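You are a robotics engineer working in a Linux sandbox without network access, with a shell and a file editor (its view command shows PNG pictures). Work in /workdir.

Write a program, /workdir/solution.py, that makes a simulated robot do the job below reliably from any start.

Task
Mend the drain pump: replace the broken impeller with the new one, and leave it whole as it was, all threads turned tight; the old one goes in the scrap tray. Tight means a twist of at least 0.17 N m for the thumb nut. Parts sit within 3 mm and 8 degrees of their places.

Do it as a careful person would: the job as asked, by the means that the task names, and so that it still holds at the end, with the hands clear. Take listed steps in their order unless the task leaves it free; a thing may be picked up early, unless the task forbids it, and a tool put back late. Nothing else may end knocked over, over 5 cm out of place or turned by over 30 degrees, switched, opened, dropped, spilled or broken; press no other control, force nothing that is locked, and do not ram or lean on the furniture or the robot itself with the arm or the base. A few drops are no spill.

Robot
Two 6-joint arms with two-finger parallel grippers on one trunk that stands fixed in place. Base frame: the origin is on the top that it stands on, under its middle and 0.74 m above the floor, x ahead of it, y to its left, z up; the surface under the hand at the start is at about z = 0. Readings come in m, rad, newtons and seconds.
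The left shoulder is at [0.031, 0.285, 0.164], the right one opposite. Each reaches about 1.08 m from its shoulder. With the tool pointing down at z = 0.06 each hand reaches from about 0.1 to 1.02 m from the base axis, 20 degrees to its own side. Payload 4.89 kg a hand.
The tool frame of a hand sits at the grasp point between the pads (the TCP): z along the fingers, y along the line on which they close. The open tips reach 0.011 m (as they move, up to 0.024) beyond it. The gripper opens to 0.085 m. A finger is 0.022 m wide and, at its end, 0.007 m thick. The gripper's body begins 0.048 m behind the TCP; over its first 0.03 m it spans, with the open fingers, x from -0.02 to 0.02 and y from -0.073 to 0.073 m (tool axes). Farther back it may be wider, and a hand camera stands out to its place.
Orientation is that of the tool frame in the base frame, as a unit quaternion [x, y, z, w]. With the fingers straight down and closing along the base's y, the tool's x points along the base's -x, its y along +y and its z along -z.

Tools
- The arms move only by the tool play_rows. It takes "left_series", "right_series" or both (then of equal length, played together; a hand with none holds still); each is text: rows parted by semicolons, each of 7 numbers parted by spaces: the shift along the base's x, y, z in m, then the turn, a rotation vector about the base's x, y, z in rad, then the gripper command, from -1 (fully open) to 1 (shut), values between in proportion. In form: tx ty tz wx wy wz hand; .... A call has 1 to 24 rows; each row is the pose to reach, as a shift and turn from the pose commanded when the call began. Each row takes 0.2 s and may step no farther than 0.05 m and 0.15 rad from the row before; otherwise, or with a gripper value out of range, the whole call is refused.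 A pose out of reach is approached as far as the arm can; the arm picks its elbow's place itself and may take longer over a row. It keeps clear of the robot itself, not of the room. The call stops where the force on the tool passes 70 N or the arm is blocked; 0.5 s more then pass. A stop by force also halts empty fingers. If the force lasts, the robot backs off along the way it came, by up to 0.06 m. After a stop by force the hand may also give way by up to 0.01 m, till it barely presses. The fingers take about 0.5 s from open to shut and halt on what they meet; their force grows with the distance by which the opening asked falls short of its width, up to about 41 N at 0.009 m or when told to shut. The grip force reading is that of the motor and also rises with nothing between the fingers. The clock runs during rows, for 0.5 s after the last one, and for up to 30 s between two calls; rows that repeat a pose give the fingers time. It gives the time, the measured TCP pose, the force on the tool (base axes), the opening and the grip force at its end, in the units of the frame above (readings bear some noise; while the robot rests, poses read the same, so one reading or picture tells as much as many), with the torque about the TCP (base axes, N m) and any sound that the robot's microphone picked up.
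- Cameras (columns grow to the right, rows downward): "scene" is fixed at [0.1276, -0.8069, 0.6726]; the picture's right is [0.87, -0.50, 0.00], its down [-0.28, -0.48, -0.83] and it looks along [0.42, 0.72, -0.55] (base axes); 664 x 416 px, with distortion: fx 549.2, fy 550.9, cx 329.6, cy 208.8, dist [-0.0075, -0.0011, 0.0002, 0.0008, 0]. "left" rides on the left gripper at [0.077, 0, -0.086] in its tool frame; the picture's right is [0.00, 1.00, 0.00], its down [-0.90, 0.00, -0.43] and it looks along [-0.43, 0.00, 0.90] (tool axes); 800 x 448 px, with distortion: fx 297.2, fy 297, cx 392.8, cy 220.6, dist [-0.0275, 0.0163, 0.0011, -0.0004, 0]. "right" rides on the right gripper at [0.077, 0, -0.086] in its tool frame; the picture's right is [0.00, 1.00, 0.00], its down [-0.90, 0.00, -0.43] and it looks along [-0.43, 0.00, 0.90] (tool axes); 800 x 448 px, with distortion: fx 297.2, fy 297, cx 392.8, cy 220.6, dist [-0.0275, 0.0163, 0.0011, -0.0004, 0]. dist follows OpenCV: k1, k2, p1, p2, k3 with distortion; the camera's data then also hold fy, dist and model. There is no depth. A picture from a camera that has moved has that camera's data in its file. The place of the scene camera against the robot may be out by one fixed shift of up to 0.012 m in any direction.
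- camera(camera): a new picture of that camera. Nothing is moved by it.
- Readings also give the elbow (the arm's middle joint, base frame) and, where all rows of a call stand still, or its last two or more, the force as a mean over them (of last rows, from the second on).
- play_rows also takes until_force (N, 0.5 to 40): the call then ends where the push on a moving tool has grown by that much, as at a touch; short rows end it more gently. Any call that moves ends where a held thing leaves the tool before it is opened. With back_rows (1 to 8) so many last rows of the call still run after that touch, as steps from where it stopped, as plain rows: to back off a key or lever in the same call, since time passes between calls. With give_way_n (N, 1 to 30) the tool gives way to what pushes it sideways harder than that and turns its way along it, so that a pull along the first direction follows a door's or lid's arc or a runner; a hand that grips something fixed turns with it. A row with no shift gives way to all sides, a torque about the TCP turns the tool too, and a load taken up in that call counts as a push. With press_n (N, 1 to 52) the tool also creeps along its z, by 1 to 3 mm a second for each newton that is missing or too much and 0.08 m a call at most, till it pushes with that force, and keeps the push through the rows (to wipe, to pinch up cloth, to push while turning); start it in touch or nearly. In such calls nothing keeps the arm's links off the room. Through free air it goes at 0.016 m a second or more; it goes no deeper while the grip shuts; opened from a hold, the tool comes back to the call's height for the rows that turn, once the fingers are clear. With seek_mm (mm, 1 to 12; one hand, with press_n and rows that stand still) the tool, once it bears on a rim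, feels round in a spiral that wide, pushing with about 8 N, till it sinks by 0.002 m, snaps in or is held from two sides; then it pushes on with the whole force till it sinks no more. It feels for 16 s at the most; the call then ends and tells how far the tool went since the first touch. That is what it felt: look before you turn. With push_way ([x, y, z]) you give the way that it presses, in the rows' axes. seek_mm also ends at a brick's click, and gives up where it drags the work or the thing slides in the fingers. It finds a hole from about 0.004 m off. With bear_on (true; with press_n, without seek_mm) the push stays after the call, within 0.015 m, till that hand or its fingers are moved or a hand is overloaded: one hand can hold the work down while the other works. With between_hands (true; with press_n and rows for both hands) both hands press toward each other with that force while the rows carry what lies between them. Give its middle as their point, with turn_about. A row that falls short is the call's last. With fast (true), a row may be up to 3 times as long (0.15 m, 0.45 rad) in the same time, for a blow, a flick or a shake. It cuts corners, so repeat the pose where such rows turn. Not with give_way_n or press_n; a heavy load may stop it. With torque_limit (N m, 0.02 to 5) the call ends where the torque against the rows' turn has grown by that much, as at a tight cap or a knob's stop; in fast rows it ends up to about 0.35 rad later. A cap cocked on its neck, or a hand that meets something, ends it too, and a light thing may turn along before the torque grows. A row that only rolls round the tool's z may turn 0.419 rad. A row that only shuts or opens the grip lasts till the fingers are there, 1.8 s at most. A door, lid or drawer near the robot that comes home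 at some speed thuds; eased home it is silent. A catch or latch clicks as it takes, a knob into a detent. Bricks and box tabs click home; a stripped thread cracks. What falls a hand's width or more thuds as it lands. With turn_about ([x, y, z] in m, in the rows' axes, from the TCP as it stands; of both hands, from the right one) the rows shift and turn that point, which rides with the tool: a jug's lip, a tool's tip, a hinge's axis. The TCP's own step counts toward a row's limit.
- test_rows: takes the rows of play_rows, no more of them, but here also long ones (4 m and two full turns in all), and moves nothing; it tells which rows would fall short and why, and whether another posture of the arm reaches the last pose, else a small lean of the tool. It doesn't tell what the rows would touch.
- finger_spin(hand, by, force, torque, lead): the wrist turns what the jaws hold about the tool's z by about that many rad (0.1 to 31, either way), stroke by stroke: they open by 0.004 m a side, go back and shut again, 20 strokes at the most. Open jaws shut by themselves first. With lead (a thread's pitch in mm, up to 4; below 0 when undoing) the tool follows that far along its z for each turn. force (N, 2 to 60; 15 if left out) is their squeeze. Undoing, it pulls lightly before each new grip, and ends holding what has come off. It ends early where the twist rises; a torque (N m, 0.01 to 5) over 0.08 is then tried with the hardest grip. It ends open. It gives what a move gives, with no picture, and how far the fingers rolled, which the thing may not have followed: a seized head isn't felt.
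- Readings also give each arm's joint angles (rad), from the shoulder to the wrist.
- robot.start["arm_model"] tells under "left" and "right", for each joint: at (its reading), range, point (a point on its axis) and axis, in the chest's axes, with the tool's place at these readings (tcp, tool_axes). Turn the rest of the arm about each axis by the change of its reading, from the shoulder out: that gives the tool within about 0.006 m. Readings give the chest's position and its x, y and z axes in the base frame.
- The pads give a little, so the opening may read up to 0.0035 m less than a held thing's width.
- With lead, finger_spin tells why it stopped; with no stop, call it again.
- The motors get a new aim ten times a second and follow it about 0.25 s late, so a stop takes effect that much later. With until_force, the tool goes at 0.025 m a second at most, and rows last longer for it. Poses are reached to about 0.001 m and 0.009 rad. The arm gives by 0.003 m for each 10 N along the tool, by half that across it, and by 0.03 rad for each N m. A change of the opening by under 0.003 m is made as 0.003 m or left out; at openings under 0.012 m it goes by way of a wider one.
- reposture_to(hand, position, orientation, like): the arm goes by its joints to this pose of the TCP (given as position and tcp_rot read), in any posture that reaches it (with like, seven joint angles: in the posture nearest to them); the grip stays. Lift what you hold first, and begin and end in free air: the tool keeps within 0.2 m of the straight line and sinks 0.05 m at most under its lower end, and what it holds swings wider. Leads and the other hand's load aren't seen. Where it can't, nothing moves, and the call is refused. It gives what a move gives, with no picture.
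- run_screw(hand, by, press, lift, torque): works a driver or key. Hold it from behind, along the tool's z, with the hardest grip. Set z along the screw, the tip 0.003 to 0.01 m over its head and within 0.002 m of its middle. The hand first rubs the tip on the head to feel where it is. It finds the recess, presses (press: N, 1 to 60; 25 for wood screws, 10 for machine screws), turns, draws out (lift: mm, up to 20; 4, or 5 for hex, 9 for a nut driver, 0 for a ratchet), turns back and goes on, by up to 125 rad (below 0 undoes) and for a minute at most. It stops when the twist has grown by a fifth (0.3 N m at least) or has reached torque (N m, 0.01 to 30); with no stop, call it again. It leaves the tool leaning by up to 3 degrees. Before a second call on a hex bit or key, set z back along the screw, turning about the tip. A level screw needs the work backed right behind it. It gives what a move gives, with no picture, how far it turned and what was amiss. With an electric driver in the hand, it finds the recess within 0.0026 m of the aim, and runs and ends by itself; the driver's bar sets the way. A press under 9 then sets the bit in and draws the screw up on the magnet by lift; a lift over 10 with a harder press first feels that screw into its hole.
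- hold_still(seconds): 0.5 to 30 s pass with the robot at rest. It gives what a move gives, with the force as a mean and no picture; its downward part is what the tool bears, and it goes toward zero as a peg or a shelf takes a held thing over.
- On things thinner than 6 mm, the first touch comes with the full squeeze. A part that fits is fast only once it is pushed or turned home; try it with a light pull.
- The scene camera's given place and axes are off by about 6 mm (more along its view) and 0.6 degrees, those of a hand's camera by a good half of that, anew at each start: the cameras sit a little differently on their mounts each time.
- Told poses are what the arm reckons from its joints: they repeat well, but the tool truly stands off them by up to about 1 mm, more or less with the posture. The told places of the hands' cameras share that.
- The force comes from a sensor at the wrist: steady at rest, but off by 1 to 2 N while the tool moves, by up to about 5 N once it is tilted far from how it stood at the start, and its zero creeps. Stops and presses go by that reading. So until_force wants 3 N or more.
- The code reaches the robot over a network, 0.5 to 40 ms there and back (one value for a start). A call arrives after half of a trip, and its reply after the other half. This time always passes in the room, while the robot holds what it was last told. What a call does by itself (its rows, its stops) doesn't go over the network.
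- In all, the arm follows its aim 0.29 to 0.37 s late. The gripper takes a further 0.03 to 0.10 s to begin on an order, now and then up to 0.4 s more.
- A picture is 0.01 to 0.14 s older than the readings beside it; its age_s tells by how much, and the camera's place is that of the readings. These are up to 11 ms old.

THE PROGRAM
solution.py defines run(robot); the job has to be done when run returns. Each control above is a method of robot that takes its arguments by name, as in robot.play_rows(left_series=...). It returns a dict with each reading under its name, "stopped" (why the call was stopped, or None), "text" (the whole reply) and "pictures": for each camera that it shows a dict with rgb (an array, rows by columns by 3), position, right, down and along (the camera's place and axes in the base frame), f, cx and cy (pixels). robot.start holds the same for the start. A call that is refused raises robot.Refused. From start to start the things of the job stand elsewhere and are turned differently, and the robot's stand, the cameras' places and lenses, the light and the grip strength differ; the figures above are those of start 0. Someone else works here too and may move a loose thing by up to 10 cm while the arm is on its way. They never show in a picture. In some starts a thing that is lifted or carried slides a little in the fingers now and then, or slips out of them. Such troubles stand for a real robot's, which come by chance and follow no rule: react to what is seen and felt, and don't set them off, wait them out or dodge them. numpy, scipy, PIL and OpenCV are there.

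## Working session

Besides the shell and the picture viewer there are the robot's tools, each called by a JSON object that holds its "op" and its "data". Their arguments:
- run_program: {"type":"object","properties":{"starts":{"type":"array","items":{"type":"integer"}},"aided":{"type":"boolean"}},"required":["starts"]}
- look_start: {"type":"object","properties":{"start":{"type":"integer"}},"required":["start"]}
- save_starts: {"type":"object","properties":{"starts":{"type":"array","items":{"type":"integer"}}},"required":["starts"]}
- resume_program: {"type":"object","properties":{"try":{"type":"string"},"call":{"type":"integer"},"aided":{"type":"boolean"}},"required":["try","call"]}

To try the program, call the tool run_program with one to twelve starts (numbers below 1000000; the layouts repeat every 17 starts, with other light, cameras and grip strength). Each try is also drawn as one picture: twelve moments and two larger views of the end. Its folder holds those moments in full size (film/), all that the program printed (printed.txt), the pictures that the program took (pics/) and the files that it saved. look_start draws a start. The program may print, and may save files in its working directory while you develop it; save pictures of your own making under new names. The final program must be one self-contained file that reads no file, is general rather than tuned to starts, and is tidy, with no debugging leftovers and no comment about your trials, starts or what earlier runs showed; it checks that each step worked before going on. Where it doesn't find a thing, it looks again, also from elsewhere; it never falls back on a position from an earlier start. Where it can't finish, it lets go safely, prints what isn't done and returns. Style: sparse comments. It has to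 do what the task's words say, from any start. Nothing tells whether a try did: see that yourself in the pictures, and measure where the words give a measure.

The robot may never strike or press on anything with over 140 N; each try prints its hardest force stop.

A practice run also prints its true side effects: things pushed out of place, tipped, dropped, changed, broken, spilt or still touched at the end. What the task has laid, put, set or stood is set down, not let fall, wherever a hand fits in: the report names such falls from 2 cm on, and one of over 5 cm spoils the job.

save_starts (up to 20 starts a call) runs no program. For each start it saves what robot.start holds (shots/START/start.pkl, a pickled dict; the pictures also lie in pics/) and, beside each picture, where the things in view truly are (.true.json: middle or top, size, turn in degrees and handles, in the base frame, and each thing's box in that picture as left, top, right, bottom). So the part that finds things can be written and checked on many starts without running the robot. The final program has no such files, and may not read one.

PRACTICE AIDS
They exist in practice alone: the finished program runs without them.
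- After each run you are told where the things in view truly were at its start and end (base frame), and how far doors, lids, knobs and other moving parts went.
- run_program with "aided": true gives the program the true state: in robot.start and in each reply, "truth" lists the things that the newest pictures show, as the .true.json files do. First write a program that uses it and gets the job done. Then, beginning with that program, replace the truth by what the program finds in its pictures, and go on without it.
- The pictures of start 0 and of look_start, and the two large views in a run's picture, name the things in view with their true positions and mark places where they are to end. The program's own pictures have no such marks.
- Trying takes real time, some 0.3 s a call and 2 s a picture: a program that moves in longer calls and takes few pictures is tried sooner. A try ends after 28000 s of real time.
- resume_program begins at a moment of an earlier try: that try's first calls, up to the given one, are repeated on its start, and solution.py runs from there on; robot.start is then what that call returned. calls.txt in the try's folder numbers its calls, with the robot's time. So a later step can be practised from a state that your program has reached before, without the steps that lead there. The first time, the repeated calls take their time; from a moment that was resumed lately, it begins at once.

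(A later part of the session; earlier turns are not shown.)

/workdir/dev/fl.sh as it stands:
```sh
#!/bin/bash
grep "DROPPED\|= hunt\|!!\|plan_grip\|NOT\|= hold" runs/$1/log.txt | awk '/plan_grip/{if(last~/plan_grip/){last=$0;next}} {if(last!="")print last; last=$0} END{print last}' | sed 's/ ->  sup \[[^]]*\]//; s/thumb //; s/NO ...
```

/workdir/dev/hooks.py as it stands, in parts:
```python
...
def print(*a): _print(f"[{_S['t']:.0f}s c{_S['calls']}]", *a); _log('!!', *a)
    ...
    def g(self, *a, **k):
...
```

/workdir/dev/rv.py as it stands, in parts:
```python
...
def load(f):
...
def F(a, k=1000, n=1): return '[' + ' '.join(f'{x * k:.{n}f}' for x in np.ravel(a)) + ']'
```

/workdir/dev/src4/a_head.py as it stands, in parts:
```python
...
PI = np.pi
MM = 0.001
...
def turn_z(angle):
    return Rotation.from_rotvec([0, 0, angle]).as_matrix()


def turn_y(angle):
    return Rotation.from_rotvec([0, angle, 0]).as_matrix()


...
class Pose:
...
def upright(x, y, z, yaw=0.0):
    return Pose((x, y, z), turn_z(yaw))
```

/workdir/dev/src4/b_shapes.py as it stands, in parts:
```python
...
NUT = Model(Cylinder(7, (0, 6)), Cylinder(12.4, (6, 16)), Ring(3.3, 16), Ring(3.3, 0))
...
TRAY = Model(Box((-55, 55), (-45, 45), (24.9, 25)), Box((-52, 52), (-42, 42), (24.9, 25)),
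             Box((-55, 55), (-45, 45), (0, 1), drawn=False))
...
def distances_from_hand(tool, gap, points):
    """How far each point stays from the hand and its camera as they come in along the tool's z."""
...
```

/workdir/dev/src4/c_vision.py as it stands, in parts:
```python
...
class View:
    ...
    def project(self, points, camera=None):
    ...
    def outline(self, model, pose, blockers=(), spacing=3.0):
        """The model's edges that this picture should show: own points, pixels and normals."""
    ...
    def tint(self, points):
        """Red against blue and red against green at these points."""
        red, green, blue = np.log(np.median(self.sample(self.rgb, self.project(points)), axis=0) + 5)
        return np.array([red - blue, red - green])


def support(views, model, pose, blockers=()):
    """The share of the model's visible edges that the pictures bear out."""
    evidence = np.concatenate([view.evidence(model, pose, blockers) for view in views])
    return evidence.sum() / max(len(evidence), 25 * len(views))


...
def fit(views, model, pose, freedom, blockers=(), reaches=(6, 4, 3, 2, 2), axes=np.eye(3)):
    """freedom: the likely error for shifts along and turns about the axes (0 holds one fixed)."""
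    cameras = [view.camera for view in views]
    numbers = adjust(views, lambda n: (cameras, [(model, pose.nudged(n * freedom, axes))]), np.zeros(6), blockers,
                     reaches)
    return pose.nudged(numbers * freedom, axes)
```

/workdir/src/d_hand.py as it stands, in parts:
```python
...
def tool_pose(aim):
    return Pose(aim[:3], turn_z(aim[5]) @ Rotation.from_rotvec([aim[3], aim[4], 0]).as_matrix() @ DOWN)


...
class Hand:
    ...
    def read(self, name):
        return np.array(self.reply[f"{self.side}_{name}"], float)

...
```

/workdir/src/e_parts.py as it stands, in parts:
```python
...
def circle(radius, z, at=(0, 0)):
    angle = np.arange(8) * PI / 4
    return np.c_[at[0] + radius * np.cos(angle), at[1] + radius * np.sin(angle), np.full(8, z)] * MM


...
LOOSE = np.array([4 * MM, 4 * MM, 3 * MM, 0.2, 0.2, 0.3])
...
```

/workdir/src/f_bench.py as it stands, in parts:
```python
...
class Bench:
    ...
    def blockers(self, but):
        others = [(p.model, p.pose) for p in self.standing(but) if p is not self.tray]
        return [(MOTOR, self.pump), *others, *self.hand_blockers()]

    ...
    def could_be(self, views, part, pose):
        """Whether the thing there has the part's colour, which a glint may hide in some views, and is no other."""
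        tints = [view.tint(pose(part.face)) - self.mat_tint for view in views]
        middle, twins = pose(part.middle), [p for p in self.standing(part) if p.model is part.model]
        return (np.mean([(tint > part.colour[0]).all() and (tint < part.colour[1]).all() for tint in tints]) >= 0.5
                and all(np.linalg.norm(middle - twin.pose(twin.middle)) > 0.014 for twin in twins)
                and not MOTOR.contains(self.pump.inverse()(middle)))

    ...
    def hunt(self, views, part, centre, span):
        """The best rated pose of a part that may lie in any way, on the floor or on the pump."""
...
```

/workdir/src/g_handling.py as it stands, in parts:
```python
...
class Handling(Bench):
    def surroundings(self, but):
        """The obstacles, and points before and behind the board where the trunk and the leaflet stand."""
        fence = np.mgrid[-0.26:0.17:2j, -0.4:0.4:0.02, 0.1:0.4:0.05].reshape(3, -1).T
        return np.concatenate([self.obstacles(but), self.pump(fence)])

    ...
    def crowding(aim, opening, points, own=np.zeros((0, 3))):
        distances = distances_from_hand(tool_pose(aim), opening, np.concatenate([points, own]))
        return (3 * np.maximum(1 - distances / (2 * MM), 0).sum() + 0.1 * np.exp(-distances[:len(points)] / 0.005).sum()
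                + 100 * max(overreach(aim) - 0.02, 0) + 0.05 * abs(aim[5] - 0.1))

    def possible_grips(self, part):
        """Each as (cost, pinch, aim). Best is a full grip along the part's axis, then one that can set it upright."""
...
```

```bash
cd /workdir && grep "LOOK" runs/050_start7/log.txt | sed 's/| T:.*new impeller[^;]*;/|/; s/; pump motor[^;]*//; s/; pump board[^;]*//' | awk 'NR>16 && NR%6==0' | cut -c1-200 | head -12; python - <<'E'
from PIL import Image, ImageDraw
im=Image.new('RGB',(1600,896))
for i,n in enumerate(['018','019','020','021']):
    p=Image.open(f'/workdir/runs/050_start7/v{n}.png').convert('RGB'); ImageDraw.Draw(p).text((5,5),n,fill=(255,255,0)); im.paste(p,((i%2)*800,(i//2)*448))
im.save('/tmp/m.png')
E
echo; dev/fl.sh 050_start4 | sed -n 5,45p; echo; dev/fl.sh 050_start6 | tail -16
```

```text
[176s c81]   LOOK v018 | thumb nut [400 -219 21] 78.0/90; thumb nut [394 -126 117] -90.0/0; scrap tray [434 -290 22] -90.0/0
[250s c96]  LOOK v024 | thumb nut [400 -219 21] 78.0/90; thumb nut [394 -126 117] -90.0/0; scrap tray [434 -290 22] -90.0/0
[306s c111]  LOOK v030 | thumb nut [400 -219 21] 78.0/90; thumb nut [394 -126 117] -90.0/0; scrap tray [434 -290 22] -90.0/0
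[360s c126]  LOOK v036 | thumb nut [400 -219 21] 78.0/90; thumb nut [394 -126 117] -90.0/0; scrap tray [434 -290 22] -90.0/0
[414s c144]   LOOK v042 | thumb nut [400 -219 21] 78.0/90; thumb nut [394 -126 117] -90.0/0; broken impeller [394 -70 86] -90.0/0; scrap tray [434 -290 22] -90.0/0
[463s c158]   LOOK v048 | thumb nut [400 -219 21] 78.0/90; thumb nut [394 -126 117] -90.0/0; scrap tray [434 -290 22] -90.0/0
[518s c173]   LOOK v054 | thumb nut [400 -219 21] 78.0/90; thumb nut [394 -126 117] -90.0/0; scrap tray [434 -290 22] -90.0/0
[564s c186]   LOOK v060 | thumb nut [400 -219 21] 78.0/90; thumb nut [394 -126 117] -90.0/0; scrap tray [434 -290 22] -90.0/0
[628s c200]   LOOK v066 | thumb nut [400 -219 21] 78.0/90; thumb nut [394 -126 117] -90.0/0; broken impeller [394 -70 86] -90.0/0; scrap tray [434 -290 22] -90.0/0
[678s c213]   LOOK v072 | thumb nut [400 -219 21] 78.0/90; thumb nut [394 -126 117] -90.0/0; scrap tray [434 -290 22] -90.0/0
[717s c228]   LOOK v078 | thumb nut [400 -219 21] 78.0/90; thumb nut [394 -126 117] -90.0/0; scrap tray [434 -290 22] -90.0/0
[784s c242]   LOOK v084 | thumb nut [400 -219 21] 78.0/90; thumb nut [394 -126 117] -90.0/0; scrap tray [434 -290 22] -90.0/0

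[148s c64] = hold right nut in hand [-0.4 -0.4 27.9] [0.1 0.4 0.1]
[159s c71] DROPPED right nut 0.065
[172s c80]   = hunt right nut merit 0.63 [376.7 -24.1 23.6] yaw -179.2 tilt 90.0
[210s c84]  = plan_grip right nut [363.0 -12.5 38.5] [-0.0 -40.0 -60.0] in part [10.3 15.4 13.4] w 0.016
[226s c90] = hold right nut in hand [0.0 -0.0 26.8] [0.0 0.0 0.0]
[227s c91]  ~r n=3 {'until_force': 6.5} to [364.5 -15.2 42.5] [-0.0 -40.0 -60.1] err [-4.6 -0.3 -3.1] [-0.8 0.5 -0.4] F[-1.4 1.1 0.1] gap 16.0 NOT
[233s c94] !! Trying again: the right nut would not lift.
[233s c94]  = plan_grip right nut [358.3 -12.5 43.5] [0.8 39.5 119.5] in part [0.0 -0.0 32.1] w 0.0248
[258s c108]   = hunt right nut merit 0.54 [362.1 -16.2 14.0] yaw -32.1 tilt 22.9
[258s c108]  = plan_grip right nut [364.0 -7.9 42.8] [12.2 39.3 124.0] in part [-16.0 0.0 25.4] w 0.0248
[308s c121]   = hunt right nut merit 0.56 [369.7 -24.4 16.5] yaw 122.6 tilt 48.1
[308s c121]  = plan_grip right nut [359.9 -9.1 42.4] [0.0 -28.1 -57.4] in part [7.2 0.0 30.8] w 0.0248
[356s c134]   = hunt right nut merit 0.60 [359.8 -24.6 16.5] yaw 43.7 tilt 48.1
[388s c137]  = plan_grip right nut [359.7 -7.8 38.6] [0.0 50.0 105.0] in part [-6.0 -13.3 23.6] w 0.016
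[419s c151]   = hunt right nut merit 0.54 [367.0 -18.3 11.2] yaw -0.1 tilt 0.0
[452s c154]  = plan_grip right nut [364.6 -5.7 39.2] [0.0 50.0 99.9] in part [-13.3 -0.0 28.0] w 0.0248
[482s c168]   = hunt right nut merit 0.56 [367.9 -24.9 31.3] yaw 99.9 tilt 149.0
[482s c168]  = plan_grip right nut [363.2 -17.0 44.2] [-0.0 30.0 135.0] in part [13.9 -3.4 -6.6] w 0.016
[532s c181]   = hunt right nut merit 0.56 [369.9 -20.0 14.0] yaw 172.9 tilt 22.9
[563s c184]  = plan_grip right nut [366.0 -10.5 40.1] [0.0 50.0 105.0] in part [2.9 9.1 26.5] w 0.016
[594s c198]   = hunt right nut merit 0.54 [371.9 -21.5 31.3] yaw 162.0 tilt 149.0
[630s c202]  = plan_grip right nut [370.8 -11.6 42.2] [-25.1 -36.6 -55.7] in part [6.9 11.9 -7.3] w 0.0248
[656s c215]   = hunt right nut merit 0.56 [374.9 -14.0 23.6] yaw -150.9 tilt 90.0
[688s c218]  = plan_grip right nut [368.4 -1.0 37.4] [-0.0 50.0 90.0] in part [17.8 8.7 -0.9] w 0.016
[704s c224] = hold right nut in hand [0.0 -0.0 26.8] [0.0 0.0 0.0]
[718s c232]   ~r n=20 {'until_force': 5.0} to [268.5 45.9 17.0] [0.0 -0.0 9.8] err [0.3 0.1 29.2] [0.4 0.2 -0.3] F[-0.2 0.7 -0.1] gap 16.8 NOT
[721s c234] !! Trying again: the right nut does not stand upright yet.
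[735s c243]   = hunt right nut merit 0.76 [257.6 49.8 20.6] yaw -79.7 tilt 90.0
[758s c246]  = plan_grip right nut [260.7 34.5 37.2] [0.0 -30.0 100.7] in part [0.0 16.5 15.3] w 0.0248
[771s c253] = hold right nut in hand [-5.9 0.1 22.2] [-46.2 -47.2 81.0]
[786s c261]   ~r n=8 {'until_force': 5.0} to [268.5 92.3 25.5] [0.5 55.6 -90.0] err [0.6 -0.5 6.3] [-0.1 0.1 -0.1] F[2.1 -0.8 -1.5] gap 24.8 NOT
[789s c263] !! OK right nut 629
[799s c267]  = plan_grip right nut [269.6 105.1 35.7] [0.0 0.0 180.0] in part [0.0 0.0 27.5] w 0.0248
[811s c273] = hold right nut in hand [0.0 0.4 27.6] [0.3 -0.0 -0.1]
[828s c281] DROPPED right nut 0.055
[841s c290]   = hunt right nut merit 0.77 [383.1 41.4 24.2] yaw -112.8 tilt 180.0
[873s c294]  = plan_grip right nut [383.3 44.6 36.1] [-0.0 -10.0 -90.0] in part [3.2 1.0 -11.8] w 0.016
[886s c300] = hold right nut in hand [0.0 -0.0 26.8] [0.0 0.0 0.0]
[898s c307]   ~r n=20 {'until_force': 5.0} to [268.8 46.2 17.0] [0.0 -0.0 9.7] err [0.3 -0.0 21.9] [-0.0 -0.2 -0.2] F[-0.7 0.4 0.1] gap 24.4 NOT
[900s c309] !! Trying again: the right nut does not stand upright yet.
[914s c318]   = hunt right nut merit 0.76 [267.1 45.7 24.2] yaw 179.4 tilt 180.0

[699s c283]  ~r n=2  to [441.3 -14.3 38.1] [-0.0 50.0 71.1] err [0.7 6.5 6.6] [-0.0 -0.1 0.2] F[1.1 0.4 -0.5] gap 35.9 NOT None 
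[701s c284]  ~r n=3  to [446.0 3.3 53.4] [-0.0 50.0 71.1] err [-0.2 -6.1 -6.7] [0.1 0.0 -0.4] F[1.7 0.5 -0.2] gap 35.9 NOT None 
[719s c295]   = hunt right nut merit 0.57 [433.4 -34.4 14.7] yaw -136.3 tilt 22.9
[719s c295]  = plan_grip right nut [428.3 -23.1 40.8] [-16.7 50.8 74.3] in part [0.0 18.3 22.4] w 0.0248
[768s c308]   = hunt right nut merit 0.00 [559.6 -19.7 12.4] yaw 171.5 tilt 90.0
[805s c317]   = hunt right nut merit 0.00 [328.3 -60.9 14.2] yaw 1.9 tilt 48.1
[841s c326]   = hunt right nut merit 0.00 [408.3 -221.0 14.2] yaw -82.1 tilt 48.1
[879s c335]   = hunt right nut merit 0.30 [389.7 -329.7 9.0] yaw 180.0 tilt 0.0
[908s c344]   = hunt right nut merit 0.29 [469.7 -334.9 33.1] yaw -70.9 tilt 149.0
[937s c353]   = hunt right nut merit 0.00 [286.0 151.1 21.4] yaw -179.3 tilt 90.0
[966s c362]   = hunt right nut merit 0.00 [298.0 167.5 21.4] yaw -86.6 tilt 90.0
[995s c371]   = hunt right nut merit 0.32 [401.5 -341.5 9.0] yaw 180.0 tilt 0.0
[1023s c380]   = hunt right nut merit 0.33 [403.9 -341.3 9.0] yaw -45.1 tilt 0.0
[1052s c389]   = hunt right nut merit 0.00 [296.8 182.6 21.4] yaw -138.6 tilt 90.0
[1080s c398]   = hunt right nut merit 0.00 [303.5 190.1 14.2] yaw -124.8 tilt 48.1
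[1080s c398] !! FAIL the right nut was not found
```

View /tmp/m.png

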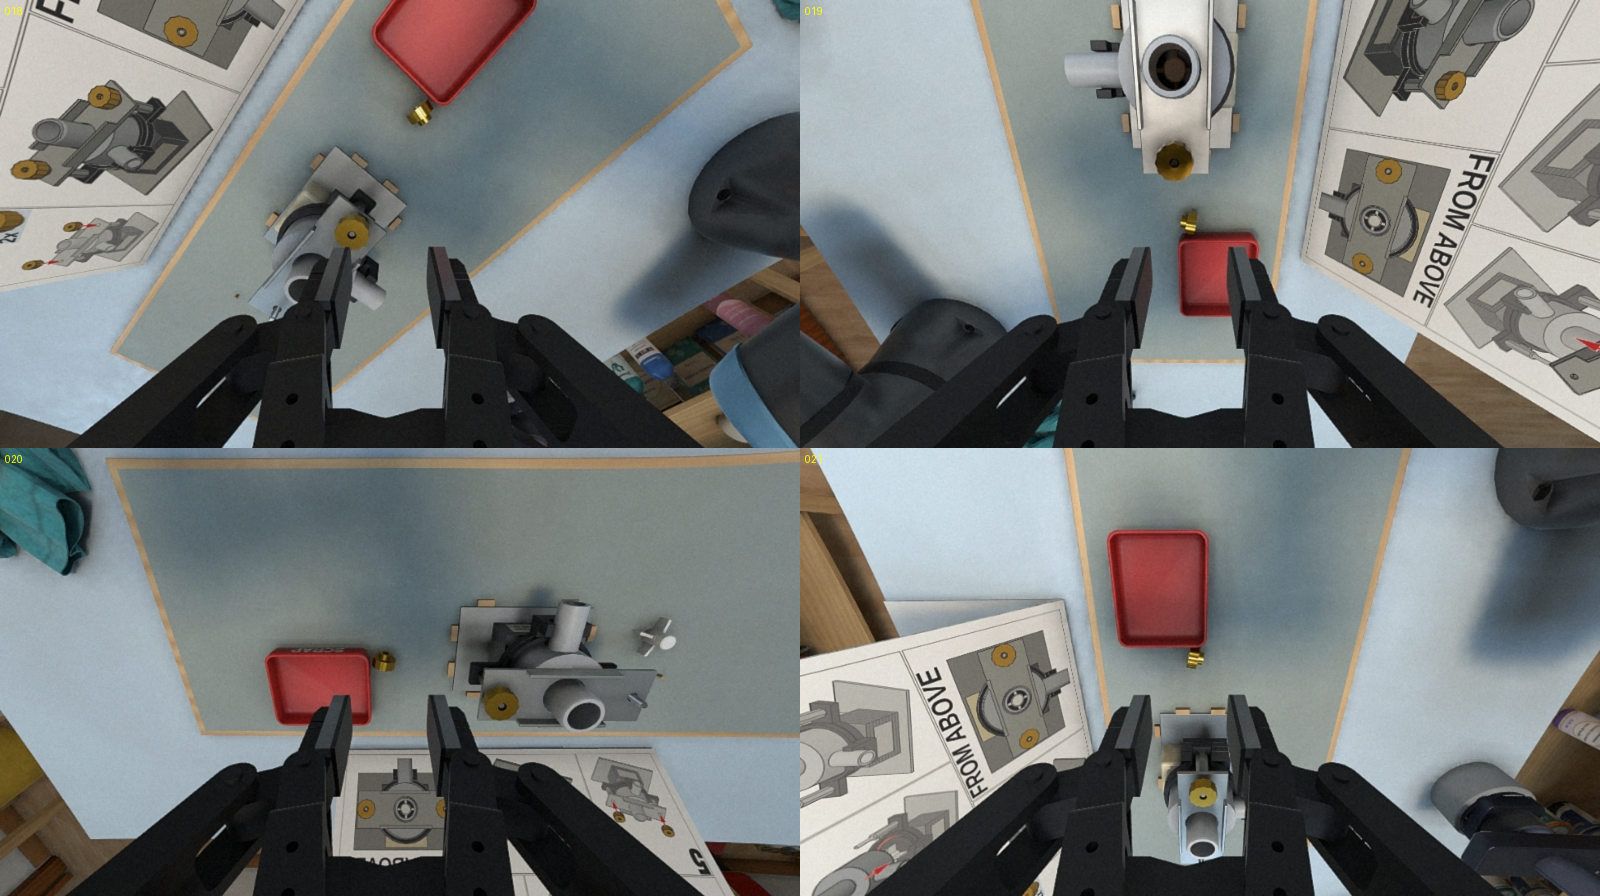

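```bash
cd /workdir && cat src/c_vision.py && cat > /tmp/g2.py <<'E'
exec(open('/workdir/dev/rv.py').read())
R='/workdir/runs/050_start7/'
for ks in ((15,16,17,18),(19,20,21,22),(24,25,26,27)):
    job,_=load(R+f'v{ks[-1]:03d}.pkl'); views=[load(R+f'v{k:03d}.pkl')[1] for k in ks]
    part=job.nuts[1]; part.lost=True
    pose=Pose((0.3928,-0.2154,0.021),turn_z(-0.19)@turn_y(PI/2))
    pose=fit(views,NUT,pose,LOOSE*(1,1,0,0,0,1),job.blockers(part))
    print(F(pose.p), support(views,NUT,pose,job.blockers(part)), [F(v.tint(pose(part.face))-job.mat_tint,1,2) for v in views], job.could_be(views,part,pose))
part.pose=pose; part.lost=False; part.seated=False
grips = sorted(job.possible_grips(part), key=lambda g: g[0])
points, own = job.surroundings(part), part.pose(part.cloud)
rows=[]
for cost,pinch,aim in grips:
    d = distances_from_hand(tool_pose(aim), pinch.opening, np.concatenate([points, own]))
    rows.append((cost+job.crowding(aim,pinch.opening,points,own),cost,(d[:len(points)]<2*MM).sum(),(d[len(points):]<2*MM).sum(),d[:len(points)].min(),aim,pinch.rough))
rows.sort(key=lambda r:r[0])
for r in rows[:12]: print(f'{r[0]:.1f} {r[1]:.1f} hits {r[2]} own {r[3]} dmin {r[4]*1000:.1f}', F(r[5][:3]), F(r[5][3:],57.3,0), r[6])
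E
python /tmp/g2.py
```

```text
# ---------------------------------------------------------------- pictures

class View:
    """One picture of the hand camera, with the tool's pose and opening when it was taken."""

    def __init__(self, picture, tool, gap, mount):
        self.told = Pose(picture["position"], np.array([picture[k] for k in ("right", "down", "along")]).T)
        self.camera = self.told @ mount
        self.focal = np.array([picture["f"], picture.get("fy", picture["f"])])
        self.centre = np.array([picture["cx"], picture["cy"]])
        self.dist = np.array(picture.get("dist", np.zeros(5)), float)
        self.rgb = cv2.GaussianBlur(picture["rgb"].astype(np.float32), (0, 0), 0.7)
        self.tone = np.log(self.rgb + 25)
        self.tool, self.gripper = tool, (Model(*gripper_boxes(gap)), tool)

    def project(self, points, camera=None):
        camera = camera or self.camera
        q = (points - camera.p) @ camera.R
        depth = np.maximum(q[..., 2], 1e-3)
        x, y = np.clip(q[..., 0] / depth, -3, 3), np.clip(q[..., 1] / depth, -3, 3)
        k1, k2, p1, p2, k3 = self.dist
        r2 = x * x + y * y
        radial = 1 + r2 * (k1 + r2 * (k2 + r2 * k3))
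        return self.centre + self.focal * np.stack([x * radial + 2 * p1 * x * y + p2 * (r2 + 2 * x * x),
                                                    y * radial + p1 * (r2 + 2 * y * y) + 2 * p2 * x * y], -1)

    def shows(self, points, blockers=()):
        pixels = self.project(points)
        seen = ((pixels > 3) & (pixels < np.array(self.rgb.shape[1::-1]) - 4)).all(axis=1)
        for model, pose in (self.gripper, *blockers):
            back = pose.inverse()
            seen &= ~model.hides(back(points), back(self.camera.p))
        return seen

    def sample(self, image, pixels):
        grid = np.asarray(pixels, np.float32)
        grid = grid if grid.ndim == 3 else grid[None]
        values = cv2.remap(image, grid[..., 0], grid[..., 1], cv2.INTER_LINEAR, borderMode=cv2.BORDER_REPLICATE)
        return values if np.ndim(pixels) == 3 else values[0]

    def outline(self, model, pose, blockers=(), spacing=3.0):
        """The model's edges that this picture should show: own points, pixels and normals."""
        step = spacing * np.linalg.norm(pose.p - self.camera.p) / self.focal[0]
        points, tangents = model.edges(pose.inverse()(self.camera.p), step)
        pixels = self.project(pose(points))
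        along = self.project(pose(points + step * tangents)) - pixels
        keep = self.shows(pose(points), blockers) & (np.linalg.norm(along, axis=1) > 0.25 * spacing)
        return points[keep], pixels[keep], unit(along[keep])[:, ::-1] * [1, -1]

    def edge_offsets(self, pixels, normals, reach):
        """Distance along each normal to the likeliest edge, and that edge's strength (0 to 1)."""
        steps = np.arange(-reach - 1, reach + 1.01, 0.5)
        line = pixels[:, None] + steps[None, :, None] * normals[:, None]
        beside = normals[:, None, ::-1] * [1, -1]
        profile = sum(self.sample(self.rgb, line + k * beside) for k in (-1, 0, 1)) / 3
        slope = np.sqrt(((profile[:, 2:] - profile[:, :-2]) ** 2).mean(axis=2))
        before, here, after = slope[:, :-2], slope[:, 1:-1], slope[:, 2:]
        steps = steps[2:-2]
        faint = 0.03 * (profile[:, 2:-2].mean(axis=2) + 25)
        strength = np.where((here >= before) & (here > after), here ** 2 / (here ** 2 + faint ** 2), 0)
        best = np.argmax(strength * np.exp(-0.7 * (steps / reach) ** 2), axis=1)
        pick = np.arange(len(best)), best
        bend = np.minimum(before[pick] - 2 * here[pick] + after[pick], -1e-9)
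        return steps[best] + np.clip(0.25 * (before[pick] - after[pick]) / bend, -0.25, 0.25), strength[pick]

    def evidence(self, model, pose, blockers=()):
        """For each visible edge point of the model, how well the picture bears it out (0 to 1)."""
        _, pixels, normals = self.outline(model, pose, blockers)
        if not len(pixels):
            return np.zeros(0)
        offsets, strength = self.edge_offsets(pixels, normals, 2.0)
        return strength * np.exp(-(offsets / 1.2) ** 2)

    def edge_field(self, grid, cell, blockers):
        """Edge directions (as doubled angles) of the picture, laid onto a level grid."""
        pixel = np.linalg.norm(grid - self.camera.p, axis=-1).min() / self.focal[0]
        flat = self.sample(cv2.GaussianBlur(self.tone, (0, 0), max(0.3, 0.5 * cell / pixel)), self.project(grid))
        along_x, along_y = np.gradient(flat, axis=(0, 1))
        field = ((along_x + 1j * along_y) ** 2).mean(axis=2)
        seen = self.shows(grid[::2, ::2].reshape(-1, 3), blockers).reshape(grid[::2, ::2].shape[:2])
        seen = seen.repeat(2, axis=0).repeat(2, axis=1)[:grid.shape[0], :grid.shape[1]]
        return ndimage.gaussian_filter(seen * field / (np.abs(field) + 0.03 ** 2), 0.6).astype(np.complex64)

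    def tint(self, points):
        """Red against blue and red against green at these points."""
        red, green, blue = np.log(np.median(self.sample(self.rgb, self.project(points)), axis=0) + 5)
        return np.array([red - blue, red - green])


def support(views, model, pose, blockers=()):
    """The share of the model's visible edges that the pictures bear out."""
    evidence = np.concatenate([view.evidence(model, pose, blockers) for view in views])
    return evidence.sum() / max(len(evidence), 25 * len(views))


def matches(views, model, period, lies, low, high, blockers=(), count=4, cell=1.5 * MM):
    """The likeliest poses of the model with its lowest point between two corners, best first.

    Each lie (a rotation) is tried at all yaws and gives up to count poses.
    """
    cells, directions = np.array([cell, cell, 2 * cell]), 12
    size = ((np.array(high) - low) / cells).astype(int) + 1
    shapes = []
    for lie in lies:
        points, tangents = (column @ lie.T for column in model.edges(10 * UP @ lie, 2 * cell))
        level = np.flatnonzero(np.abs(tangents[:, 2]) < 0.7)
        level = level[::max(1, len(level) // 100)]
        origin = -(model.cloud @ lie[2]).min() * UP
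        shapes.append((lie, origin, points[level] + origin, np.arctan2(tangents[level, 1], tangents[level, 0])))
    every = np.concatenate([shape[2] for shape in shapes])
    margin = int(np.hypot(every[:, 0], every[:, 1]).max() / cell) + 2
    axes = [low[k] + cell * np.arange(-margin, size[k] + margin) for k in (0, 1)]
    levels = {h + k for h in np.round(every[:, 2] / cells[2]).astype(int) for k in range(size[2])}
    volume = np.zeros((directions, max(levels) + 1, len(axes[0]), len(axes[1])), np.float32)
    phases = -np.exp(-2j * PI * np.arange(directions) / directions)[:, None, None]
    for h in levels:
        grid = np.stack(np.meshgrid(*axes, [low[2] + h * cells[2]], indexing="ij"), -1)[:, :, 0]
        volume[:, h] = (phases * sum(view.edge_field(grid, cell, blockers) for view in views)).real

    found = []
    for lie, origin, points, angles in shapes:
        best, best_yaw = np.full(size[[2, 0, 1]], -np.inf), np.zeros(size[[2, 0, 1]])
        for yaw in np.arange(0, period if abs(lie[2, 2]) > 0.999 else 2 * PI, 2 / margin):
            spots = np.round(points @ turn_z(yaw).T / cells).astype(int) + (margin, margin, 0)
            score = np.zeros(best.shape, np.float32)
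            for (i, j, h), d in zip(spots, np.round((angles + yaw) / PI * directions).astype(int) % directions):
                score += volume[d, h:h + size[2], i:i + size[0], j:j + size[1]]
            best_yaw[score > best], best = yaw, np.maximum(best, score)
        peaks = np.argwhere(best == ndimage.maximum_filter(best, 7))
        for h, i, j in peaks[np.argsort(-best[tuple(peaks.T)])[:count]]:
            pose = Pose(low + cells * (i, j, h) + origin, turn_z(best_yaw[h, i, j]) @ lie)
            found.append((best[h, i, j] / len(points), pose))
    return [pose for _, pose in best_first(found)]


def adjust(views, arrange, numbers, blockers=(), reaches=(6, 4, 3, 2, 2)):
    """Find the numbers that lay the bodies' edges onto the pictures' edges.

    arrange(numbers) gives each view's camera and the bodies; a number of 1 is a likely error.
    """
    count = len(numbers)
    for reach in reaches:
        cameras, bodies = arrange(numbers)
        nudged = [arrange(numbers + 0.01 * e) for e in np.eye(count)]
        rows, wanted, weights = [], [], []
        for i, view in enumerate(views):
            view.camera = cameras[i]
            for k, body in enumerate(bodies):
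                points, pixels, normals = view.outline(*body, [*bodies[:k], *bodies[k + 1:], *blockers])
                if len(points) < 8:
                    continue
                offsets, strength = view.edge_offsets(pixels, normals, reach)
                shifts = [view.project(b[k][1](points), c[i]) - pixels for c, b in nudged]
                rows.append((np.array(shifts) * normals).sum(axis=2).T / 0.01)
                wanted.append(offsets)
                weights.append(strength)
        if not rows:
            break
        rows, wanted, weights = np.concatenate(rows), np.concatenate(wanted), np.concatenate(weights)
        step = np.zeros(count)
        for _ in range(5):
            w = weights / (1 + ((wanted - rows @ step) / (0.3 * reach)) ** 2) ** 2
            step = np.linalg.solve(rows.T @ (w[:, None] * rows) + np.eye(count), rows.T @ (w * wanted) - numbers)
        numbers = numbers + step
    return numbers


def fit(views, model, pose, freedom, blockers=(), reaches=(6, 4, 3, 2, 2), axes=np.eye(3)):
    """freedom: the likely error for shifts along and turns about the axes (0 holds one fixed)."""
    cameras = [view.camera for view in views]
    numbers = adjust(views, lambda n: (cameras, [(model, pose.nudged(n * freedom, axes))]), np.zeros(6), blockers,
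                     reaches)
    return pose.nudged(numbers * freedom, axes)
[392.9 -215.5 21.0] 0.6975045204888555 ['[-0.03 0.00]', '[1.20 0.30]', '[1.23 0.30]', '[1.20 0.27]'] True
[392.8 -215.3 21.0] 0.7616538004574341 ['[1.03 0.22]', '[1.36 0.31]', '[1.03 0.22]', '[1.05 0.20]'] True
[392.8 -215.5 21.0] 0.7776385930342883 ['[1.31 0.25]', '[1.00 0.22]', '[1.34 0.30]', '[1.03 0.22]'] True
11.9 10.6 hits 0 own 0 dmin 5.0 [415.1 -219.8 35.7] [0 10 -11] False
12.4 10.7 hits 0 own 0 dmin 2.1 [411.5 -219.1 41.0] [0 10 -11] False
12.7 11.6 hits 0 own 0 dmin 5.3 [415.9 -220.0 40.2] [0 10 -11] False
14.2 12.2 hits 0 own 0 dmin 3.2 [412.4 -219.3 37.5] [0 0 -11] False
15.1 13.2 hits 0 own 0 dmin 3.2 [412.4 -219.3 42.1] [0 0 -11] False
15.2 14.0 hits 0 own 0 dmin 2.8 [399.9 -216.9 40.4] [0 0 45] True
15.3 14.0 hits 0 own 0 dmin 5.8 [399.9 -216.9 40.4] [0 0 30] True
15.5 14.5 hits 0 own 0 dmin 6.6 [397.0 -218.6 40.1] [0 -10 30] True
15.6 14.6 hits 0 own 0 dmin 3.8 [397.6 -219.3 40.1] [-0 -10 45] True
15.7 9.7 hits 4 own 0 dmin 0.8 [410.7 -219.0 36.5] [0 10 -11] False
15.9 14.9 hits 0 own 0 dmin 5.1 [396.8 -220.1 40.4] [0 0 45] True
16.0 15.1 hits 0 own 0 dmin 5.8 [395.2 -221.6 39.3] [0 -20 45] True
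```

```bash
cd /workdir && grep "tray ->" runs/050_start7/log.txt | head; cat > /tmp/g3.py <<'E'
exec(open('/workdir/dev/rv.py').read())
R='/workdir/runs/050_start7/'
ks=(19,20,21,22)
job,_=load(R+f'v{ks[-1]:03d}.pkl'); views=[load(R+f'v{k:03d}.pkl')[1] for k in ks]
part=job.nuts[1]; part.lost=True
print('tray',F(job.tray.pose.p),job.tray.pose.yaw,job.tray.lost)
rated=job.rated
def r(views,part,start,tilting=False):
    m,p=rated(views,part,start,tilting)
    if abs(start.tilt-PI/2)<0.1 or m>0.45: print('  start',F(start(part.middle)),f'{np.degrees(start.yaw):.0f} {np.degrees(start.tilt):.0f} ->',F(p(part.middle)),f'{np.degrees(p.yaw):.0f} {np.degrees(p.tilt):.0f} {m:.2f}')
    return m,p
job.rated=r
m,p=job.hunt(views,part,np.array([0.4048,-0.2094,0.021]),0.04); print(m,F(p.p))
E
python /tmp/g3.py
```

```text
[29s c18] = spot scrap tray -> True sup [0.52, 0.52] [430.7 -270.2 8.6] yaw 89.9 tilt 0.0
tray [430.7 -270.2 8.6] 1.5697103254658156 False
  start [403.6 -214.1 18.7] -108 48 -> [405.4 -215.5 18.7] -113 48 0.53
  start [402.3 -216.4 15.9] -0 0 -> [404.4 -217.8 15.9] 0 0 0.53
  start [402.1 -218.4 22.7] 92 48 -> [402.7 -219.6 22.7] 95 48 0.46
  start [403.7 -213.8 22.4] -116 149 -> [404.9 -215.6 22.4] -105 149 0.51
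  start [402.1 -224.1 25.0] 92 90 -> [404.9 -224.3 25.0] 88 90 0.49
  start [402.9 -226.7 25.0] -85 90 -> [401.6 -225.7 25.0] -82 90 0.00
  start [403.1 -233.1 25.0] 84 90 -> [404.6 -234.5 25.0] 84 90 0.00
  start [405.4 -215.5 15.9] -0 0 -> [404.5 -217.8 15.9] 0 0 0.53
  start [405.4 -215.5 15.9] 22 0 -> [404.7 -218.0 15.9] 23 0 0.53
  start [405.4 -215.5 15.9] 45 0 -> [404.7 -217.9 15.9] 45 0 0.54
  start [405.4 -215.5 15.9] 68 0 -> [404.7 -218.0 15.9] 68 0 0.53
  start [405.4 -215.5 15.9] 90 0 -> [404.8 -218.0 15.9] 90 0 0.53
  start [405.4 -215.5 15.9] 112 0 -> [404.8 -218.0 15.9] 113 0 0.53
  start [405.4 -215.5 15.9] 135 0 -> [404.7 -218.0 15.9] 135 0 0.53
  start [405.4 -215.5 15.9] 158 0 -> [404.6 -217.9 15.9] 158 0 0.53
  start [405.4 -215.5 15.9] 180 0 -> [404.7 -217.9 15.9] -180 0 0.53
  start [405.4 -215.5 15.9] -158 0 -> [404.5 -217.9 15.9] -157 0 0.53
  start [405.4 -215.5 15.9] -135 0 -> [404.8 -218.0 15.9] -135 0 0.53
  start [405.4 -215.5 15.9] -113 0 -> [404.6 -218.0 15.9] -113 0 0.54
  start [405.4 -215.5 15.9] -90 0 -> [404.8 -218.0 15.9] -90 0 0.53
  start [405.4 -215.5 15.9] -68 0 -> [404.9 -218.0 15.9] -68 0 0.53
  start [405.4 -215.5 15.9] -45 0 -> [404.5 -217.8 15.9] -45 0 0.53
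  start [405.4 -215.5 15.9] -23 0 -> [404.8 -218.0 15.9] -22 0 0.52
  start [405.4 -215.5 18.0] 180 23 -> [406.3 -217.5 18.0] -175 23 0.51
  start [405.4 -215.5 18.0] -158 23 -> [406.1 -216.8 18.0] -154 23 0.51
  start [405.4 -215.5 18.0] -135 23 -> [405.8 -216.4 18.0] -137 23 0.50
  start [405.4 -215.5 18.0] -113 23 -> [405.4 -215.9 18.0] -109 23 0.50
  start [405.4 -215.5 18.0] -90 23 -> [405.0 -215.8 18.0] -100 23 0.52
  start [405.4 -215.5 18.0] -68 23 -> [404.3 -215.9 18.0] -71 23 0.53
  start [405.4 -215.5 18.0] -45 23 -> [403.6 -216.1 18.0] -53 23 0.50
  start [405.4 -215.5 18.0] -23 23 -> [404.7 -217.5 18.0] -18 23 0.45
  start [405.4 -215.5 18.7] 180 48 -> [406.9 -217.7 18.7] 178 48 0.53
  start [405.4 -215.5 18.7] -158 48 -> [406.3 -216.9 18.7] -168 48 0.52
  start [405.4 -215.5 18.7] -135 48 -> [405.4 -216.0 18.7] -124 48 0.49
  start [405.4 -215.5 18.7] -113 48 -> [405.5 -215.5 18.7] -112 48 0.54
  start [405.4 -215.5 18.7] -90 48 -> [405.4 -215.3 18.7] -104 48 0.53
  start [405.4 -215.5 18.7] -68 48 -> [403.3 -215.9 18.7] -55 48 0.47
  start [405.4 -215.5 18.7] -45 48 -> [402.6 -215.8 18.7] -40 48 0.51
  start [405.4 -215.5 21.0] -0 90 -> [403.7 -215.8 21.0] 11 90 0.42
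  start [405.4 -215.5 25.0] 22 90 -> [405.2 -215.8 25.0] 19 90 0.38
  start [405.4 -215.5 25.0] 45 90 -> [404.9 -215.8 25.0] 45 90 0.37
  start [405.4 -215.5 25.0] 68 90 -> [405.8 -216.0 25.0] 62 90 0.43
  start [405.4 -215.5 25.0] 90 90 -> [405.4 -216.2 25.0] 82 90 0.41
  start [405.4 -215.5 25.0] 112 90 -> [406.5 -213.8 25.0] 117 90 0.37
  start [405.4 -215.5 25.0] 135 90 -> [404.1 -215.9 25.0] 132 90 0.35
  start [405.4 -215.5 25.0] 158 90 -> [404.3 -216.1 25.0] 152 90 0.36
  start [405.4 -215.5 21.0] 180 90 -> [407.3 -218.1 21.0] 169 90 0.00
  start [405.4 -215.5 21.0] -158 90 -> [404.7 -215.5 21.0] -167 90 0.42
  start [405.4 -215.5 21.0] -135 90 -> [407.1 -215.6 21.0] -143 90 0.47
  start [405.4 -215.5 21.0] -113 90 -> [404.7 -216.1 21.0] -114 90 0.44
  start [405.4 -215.5 21.0] -90 90 -> [404.1 -215.8 21.0] -88 90 0.39
  start [405.4 -215.5 21.0] -68 90 -> [403.1 -214.7 21.0] -59 90 0.46
  start [405.4 -215.5 21.0] -45 90 -> [404.1 -215.6 21.0] -41 90 0.37
  start [405.4 -215.5 21.0] -23 90 -> [404.9 -217.0 21.0] -35 90 0.39
  start [405.4 -215.5 22.4] -0 149 -> [403.5 -217.6 22.4] -3 149 0.47
  start [405.4 -215.5 22.4] -158 149 -> [405.6 -215.7 22.4] -121 149 0.51
  start [405.4 -215.5 22.4] -135 149 -> [405.5 -215.7 22.4] -114 149 0.52
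  start [405.4 -215.5 22.4] -113 149 -> [404.9 -215.6 22.4] -107 149 0.51
  start [405.4 -215.5 22.4] -90 149 -> [404.6 -215.6 22.4] -98 149 0.52
  start [405.4 -215.5 22.4] -68 149 -> [404.7 -215.4 22.4] -85 149 0.50
  start [405.4 -215.5 22.4] -45 149 -> [404.4 -215.5 22.4] -71 149 0.47
  start [405.4 -215.5 22.4] -23 149 -> [403.3 -216.4 22.4] -37 149 0.46
  start [401.1 -242.3 25.0] -0 90 -> [399.1 -242.2 25.0] -5 90 0.00
  start [401.1 -242.3 25.0] 22 90 -> [399.6 -244.0 25.0] 10 90 0.00
  start [401.1 -242.3 25.0] 45 90 -> [401.3 -242.3 25.0] 52 90 0.00
  start [401.1 -242.3 25.0] 68 90 -> [401.4 -243.1 25.0] 59 90 0.00
  start [401.1 -242.3 25.0] 90 90 -> [401.6 -243.6 25.0] 92 90 0.00
  start [401.1 -242.3 25.0] 112 90 -> [402.5 -243.5 25.0] 103 90 0.00
  start [401.1 -242.3 25.0] 135 90 -> [402.2 -241.7 25.0] 132 90 0.00
  start [401.1 -242.3 25.0] 158 90 -> [400.7 -242.6 25.0] 160 90 0.00
  start [401.1 -242.3 25.0] 180 90 -> [400.8 -241.4 25.0] -178 90 0.00
  start [401.1 -242.3 25.0] -158 90 -> [401.5 -243.2 25.0] -158 90 0.00
  start [401.1 -242.3 25.0] -135 90 -> [401.1 -242.7 25.0] -142 90 0.00
  start [401.1 -242.3 25.0] -113 90 -> [401.3 -243.2 25.0] -112 90 0.00
  start [401.1 -242.3 25.0] -90 90 -> [401.2 -241.4 25.0] -90 90 0.00
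  start [401.1 -242.3 25.0] -68 90 -> [399.8 -240.3 25.0] -66 90 0.00
  start [401.1 -242.3 25.0] -45 90 -> [401.1 -243.0 25.0] -48 90 0.00
  start [401.1 -242.3 25.0] -23 90 -> [401.5 -242.7 25.0] -18 90 0.00
  start [404.6 -218.0 15.9] -113 0 -> [404.7 -217.6 16.4] -112 4 0.48
  start [404.7 -217.9 15.9] 45 0 -> [404.8 -217.3 16.7] 45 7 0.49
  start [405.5 -215.5 18.7] -112 48 -> [405.2 -215.4 19.4] -110 54 0.51
  start [404.8 -218.0 15.9] 90 0 -> [405.0 -217.3 16.7] 90 7 0.49
  start [404.3 -215.9 18.0] -71 23 -> [404.7 -216.4 17.6] -75 17 0.49
  start [404.8 -218.0 15.9] -135 0 -> [404.9 -217.4 16.6] -135 6 0.49
0.5437048567680552 [404.6 -218.0 8.6]
```

```bash
cd /workdir && grep -h "LOOK v001" runs/050_start7/log.txt | grep -o "scrap tray[^;]*"; for d in runs/04[0-7]_start*/ runs/050*/ runs/03[5-9]_start*/; do [ -f $d/log.txt ] && echo "$(basename $d) $(grep -m1 'spot scrap tray' $d/log.txt | sed 's/.*sup//') | $(grep -h -m1 'LOOK v001' $d/log.txt | grep -o 'scrap tray[^;]*')"; done | grep "tray" | cut -c1-140 | tail -40; cat > /tmp/g4.py <<'E'
exec(open('/workdir/dev/rv.py').read())
R='/workdir/runs/050_start7/'
job,_=load(R+'v008.pkl'); _,v=load(R+'v001.pkl'); v.camera=v.told@job.mount
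im=v.raw[...,::-1].copy(); big=cv2.resize(im,None,fx=4,fy=4,interpolation=cv2.INTER_CUBIC)
for pose,col in ((job.tray.pose,(0,255,0)),(upright(0.434,-0.29,0.0086,PI/2),(255,255,0))):
    print(support([v],TRAY,pose,job.blockers(job.tray)))
    for x,y in v.outline(TRAY,pose,job.blockers(job.tray))[1]: cv2.circle(big,(int(4*x+2),int(4*y+2)),1,col,-1)
c=(v.project(job.tray.pose.p[None])[0]*4).astype(int)
cv2.imwrite('/tmp/m.png',big[c[1]-250:c[1]+250,max(c[0]-350,0):c[0]+350])
E
python /tmp/g4.py
```

```text
scrap tray [434 -290 22] -90.0/0
047_start163  [0.51, 0.46] [433.5 -289.7 9.1] yaw 90.1 tilt 0.0 | scrap tray [434 -290 22] -90.0/0
050_start0  [0.5, 0.42] [430.3 -288.7 8.6] yaw 89.8 tilt 0.0 | scrap tray [434 -290 22] -90.0/0
050_start1  [0.51, 0.45] [430.3 -289.5 8.2] yaw 90.3 tilt 0.0 | scrap tray [434 -290 22] -90.0/0
050_start2  [0.6, 0.51] [392.4 -214.8 8.8] yaw 174.0 tilt 0.0 | scrap tray [396 -216 22] 173.0/0
050_start3  [0.51, 0.47] [431.6 -290.2 9.0] yaw 90.8 tilt 0.0 | scrap tray [434 -290 22] -90.0/0
050_start4  [0.52] [400.0 -204.5 8.2] yaw 6.5 tilt 0.0 | scrap tray [402 -206 22] -173.0/0
050_start5  [0.46, 0.41, 0.36, 0.29] [432.7 -289.7 8.6] yaw 90.1 tilt 0.0 | scrap tray [434 -290 22] -90.0/0
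050_start6  [0.51, 0.46] [430.7 -289.7 9.0] yaw 89.8 tilt 0.0 | scrap tray [434 -290 22] -90.0/0
050_start7  [0.52, 0.52] [430.7 -270.2 8.6] yaw 89.9 tilt 0.0 | scrap tray [434 -290 22] -90.0/0
0.52170597459837
0.4801882867894892
```

View /tmp/m.png

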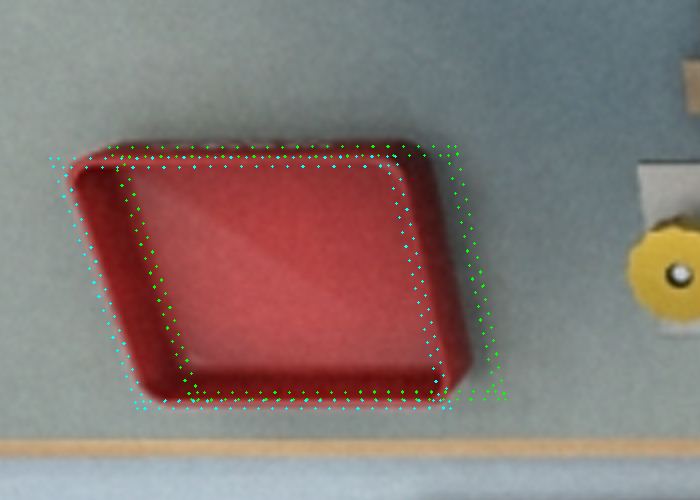

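```bash
cd /workdir && dev/fl.sh 050_start6 | tail -34 | head -22; grep "LOOK" runs/050_start6/log.txt | grep -o "thumb nut \[4[^;]*;" | uniq -c | tail; cat dev/tray.py | head -40; ls runs/*/v001.pkl | wc -l
```

```text
[436s c182]   = hunt right nut merit 0.83 [265.0 -185.0 21.4] yaw -80.2 tilt 90.0
[465s c185]  = plan_grip right nut [268.2 -203.1 36.9] [0.0 -40.0 99.8] in part [0.0 15.5 18.1] w 0.0248
[478s c192] = hold right nut in hand [-4.2 -0.4 27.7] [-38.7 -39.4 83.9]
[491s c199]   ~r n=8 {'until_force': 5.0} to [265.0 -206.4 27.4] [0.5 50.0 90.0] err [0.0 -3.3 5.3] [-0.1 -0.4 0.1] F[1.9 1.1 0.9] gap 24.3 NOT
[493s c201] !! OK right nut 149
[498s c204]  = plan_grip new impeller [399.9 85.5 49.9] [0.0 0.0 137.2] in part [0.0 0.0 41.0] w 0.0148
[511s c211] = hold new impeller in hand [-0.2 -0.6 41.2] [0.2 -0.2 89.8]
[527s c219] DROPPED new impeller 0.015
[539s c228]   = hunt new impeller merit 0.69 [333.9 -8.1 12.1] yaw 134.7 tilt 14.8
[576s c232]  = plan_grip new impeller [332.3 2.5 51.7] [-9.5 -11.4 -44.2] in part [0.0 0.0 41.0] w 0.0148
[589s c239] = hold new impeller in hand [-0.1 0.4 41.2] [0.1 -0.1 90.1]
[601s c246]   ~r n=8 {'until_force': 5.0} to [283.8 165.1 44.1] [0.1 0.1 0.2] err [0.2 -0.1 5.8] [0.1 -0.1 -0.1] F[0.2 0.1 0.0] gap 14.9 NOT
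[604s c248] !! OK new impeller 77
[608s c251]  = plan_grip right nut [263.9 -227.4 36.4] [0.0 0.0 -0.1] in part [0.0 0.0 27.5] w 0.0248
[620s c257] = hold right nut in hand [0.2 0.6 27.6] [0.2 -0.0 0.1]
[635s c264] DROPPED right nut 0.055
[648s c273]   = hunt right nut merit 0.64 [434.4 -23.2 24.4] yaw -80.8 tilt 90.0
[681s c276]  = plan_grip right nut [440.0 -14.4 38.1] [-0.0 50.0 75.0] in part [8.6 12.5 -7.9] w 0.016
[699s c283]  ~r n=2  to [441.3 -14.3 38.1] [-0.0 50.0 71.1] err [0.7 6.5 6.6] [-0.0 -0.1 0.2] F[1.1 0.4 -0.5] gap 35.9 NOT None 
[701s c284]  ~r n=3  to [446.0 3.3 53.4] [-0.0 50.0 71.1] err [-0.2 -6.1 -6.7] [0.1 0.0 -0.4] F[1.7 0.5 -0.2] gap 35.9 NOT None 
[719s c295]   = hunt right nut merit 0.57 [433.4 -34.4 14.7] yaw -136.3 tilt 22.9
[719s c295]  = plan_grip right nut [428.3 -23.1 40.8] [-16.7 50.8 74.3] in part [0.0 18.3 22.4] w 0.0248
      6 thumb nut [436 -31 26] 2.0/90;
     49 thumb nut [430 -35 25] 0.0/90;
exec(open('/workdir/dev/rv.py').read())
import re
for d in sorted(glob.glob('/workdir/runs/02[348]_start*')):
    on=False; last=None
    for l in open(d+'/log.txt'):
        if '> scrap' in l: on=True
        m=re.search(r'LOOK v(\d+)',l)
        if on and m: last=int(m[1])
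        if on and '> grasp' in l: break
    job,v=load(f'{d}/v{last:03d}.pkl'); job.spot(v,job.tray); p=job.old; before=p.pose
    ok=job.spot(v,p)
    print(d[14:],ok,f'{support([v],p.model,p.pose,job.blockers(p)):.2f}',F(p.pose.p-before.p,n=0),np.round(v.tint(p.pose(p.face))-job.mat_tint,2),end=' | ' if d[-1] in '02468' else '\n')
86
```

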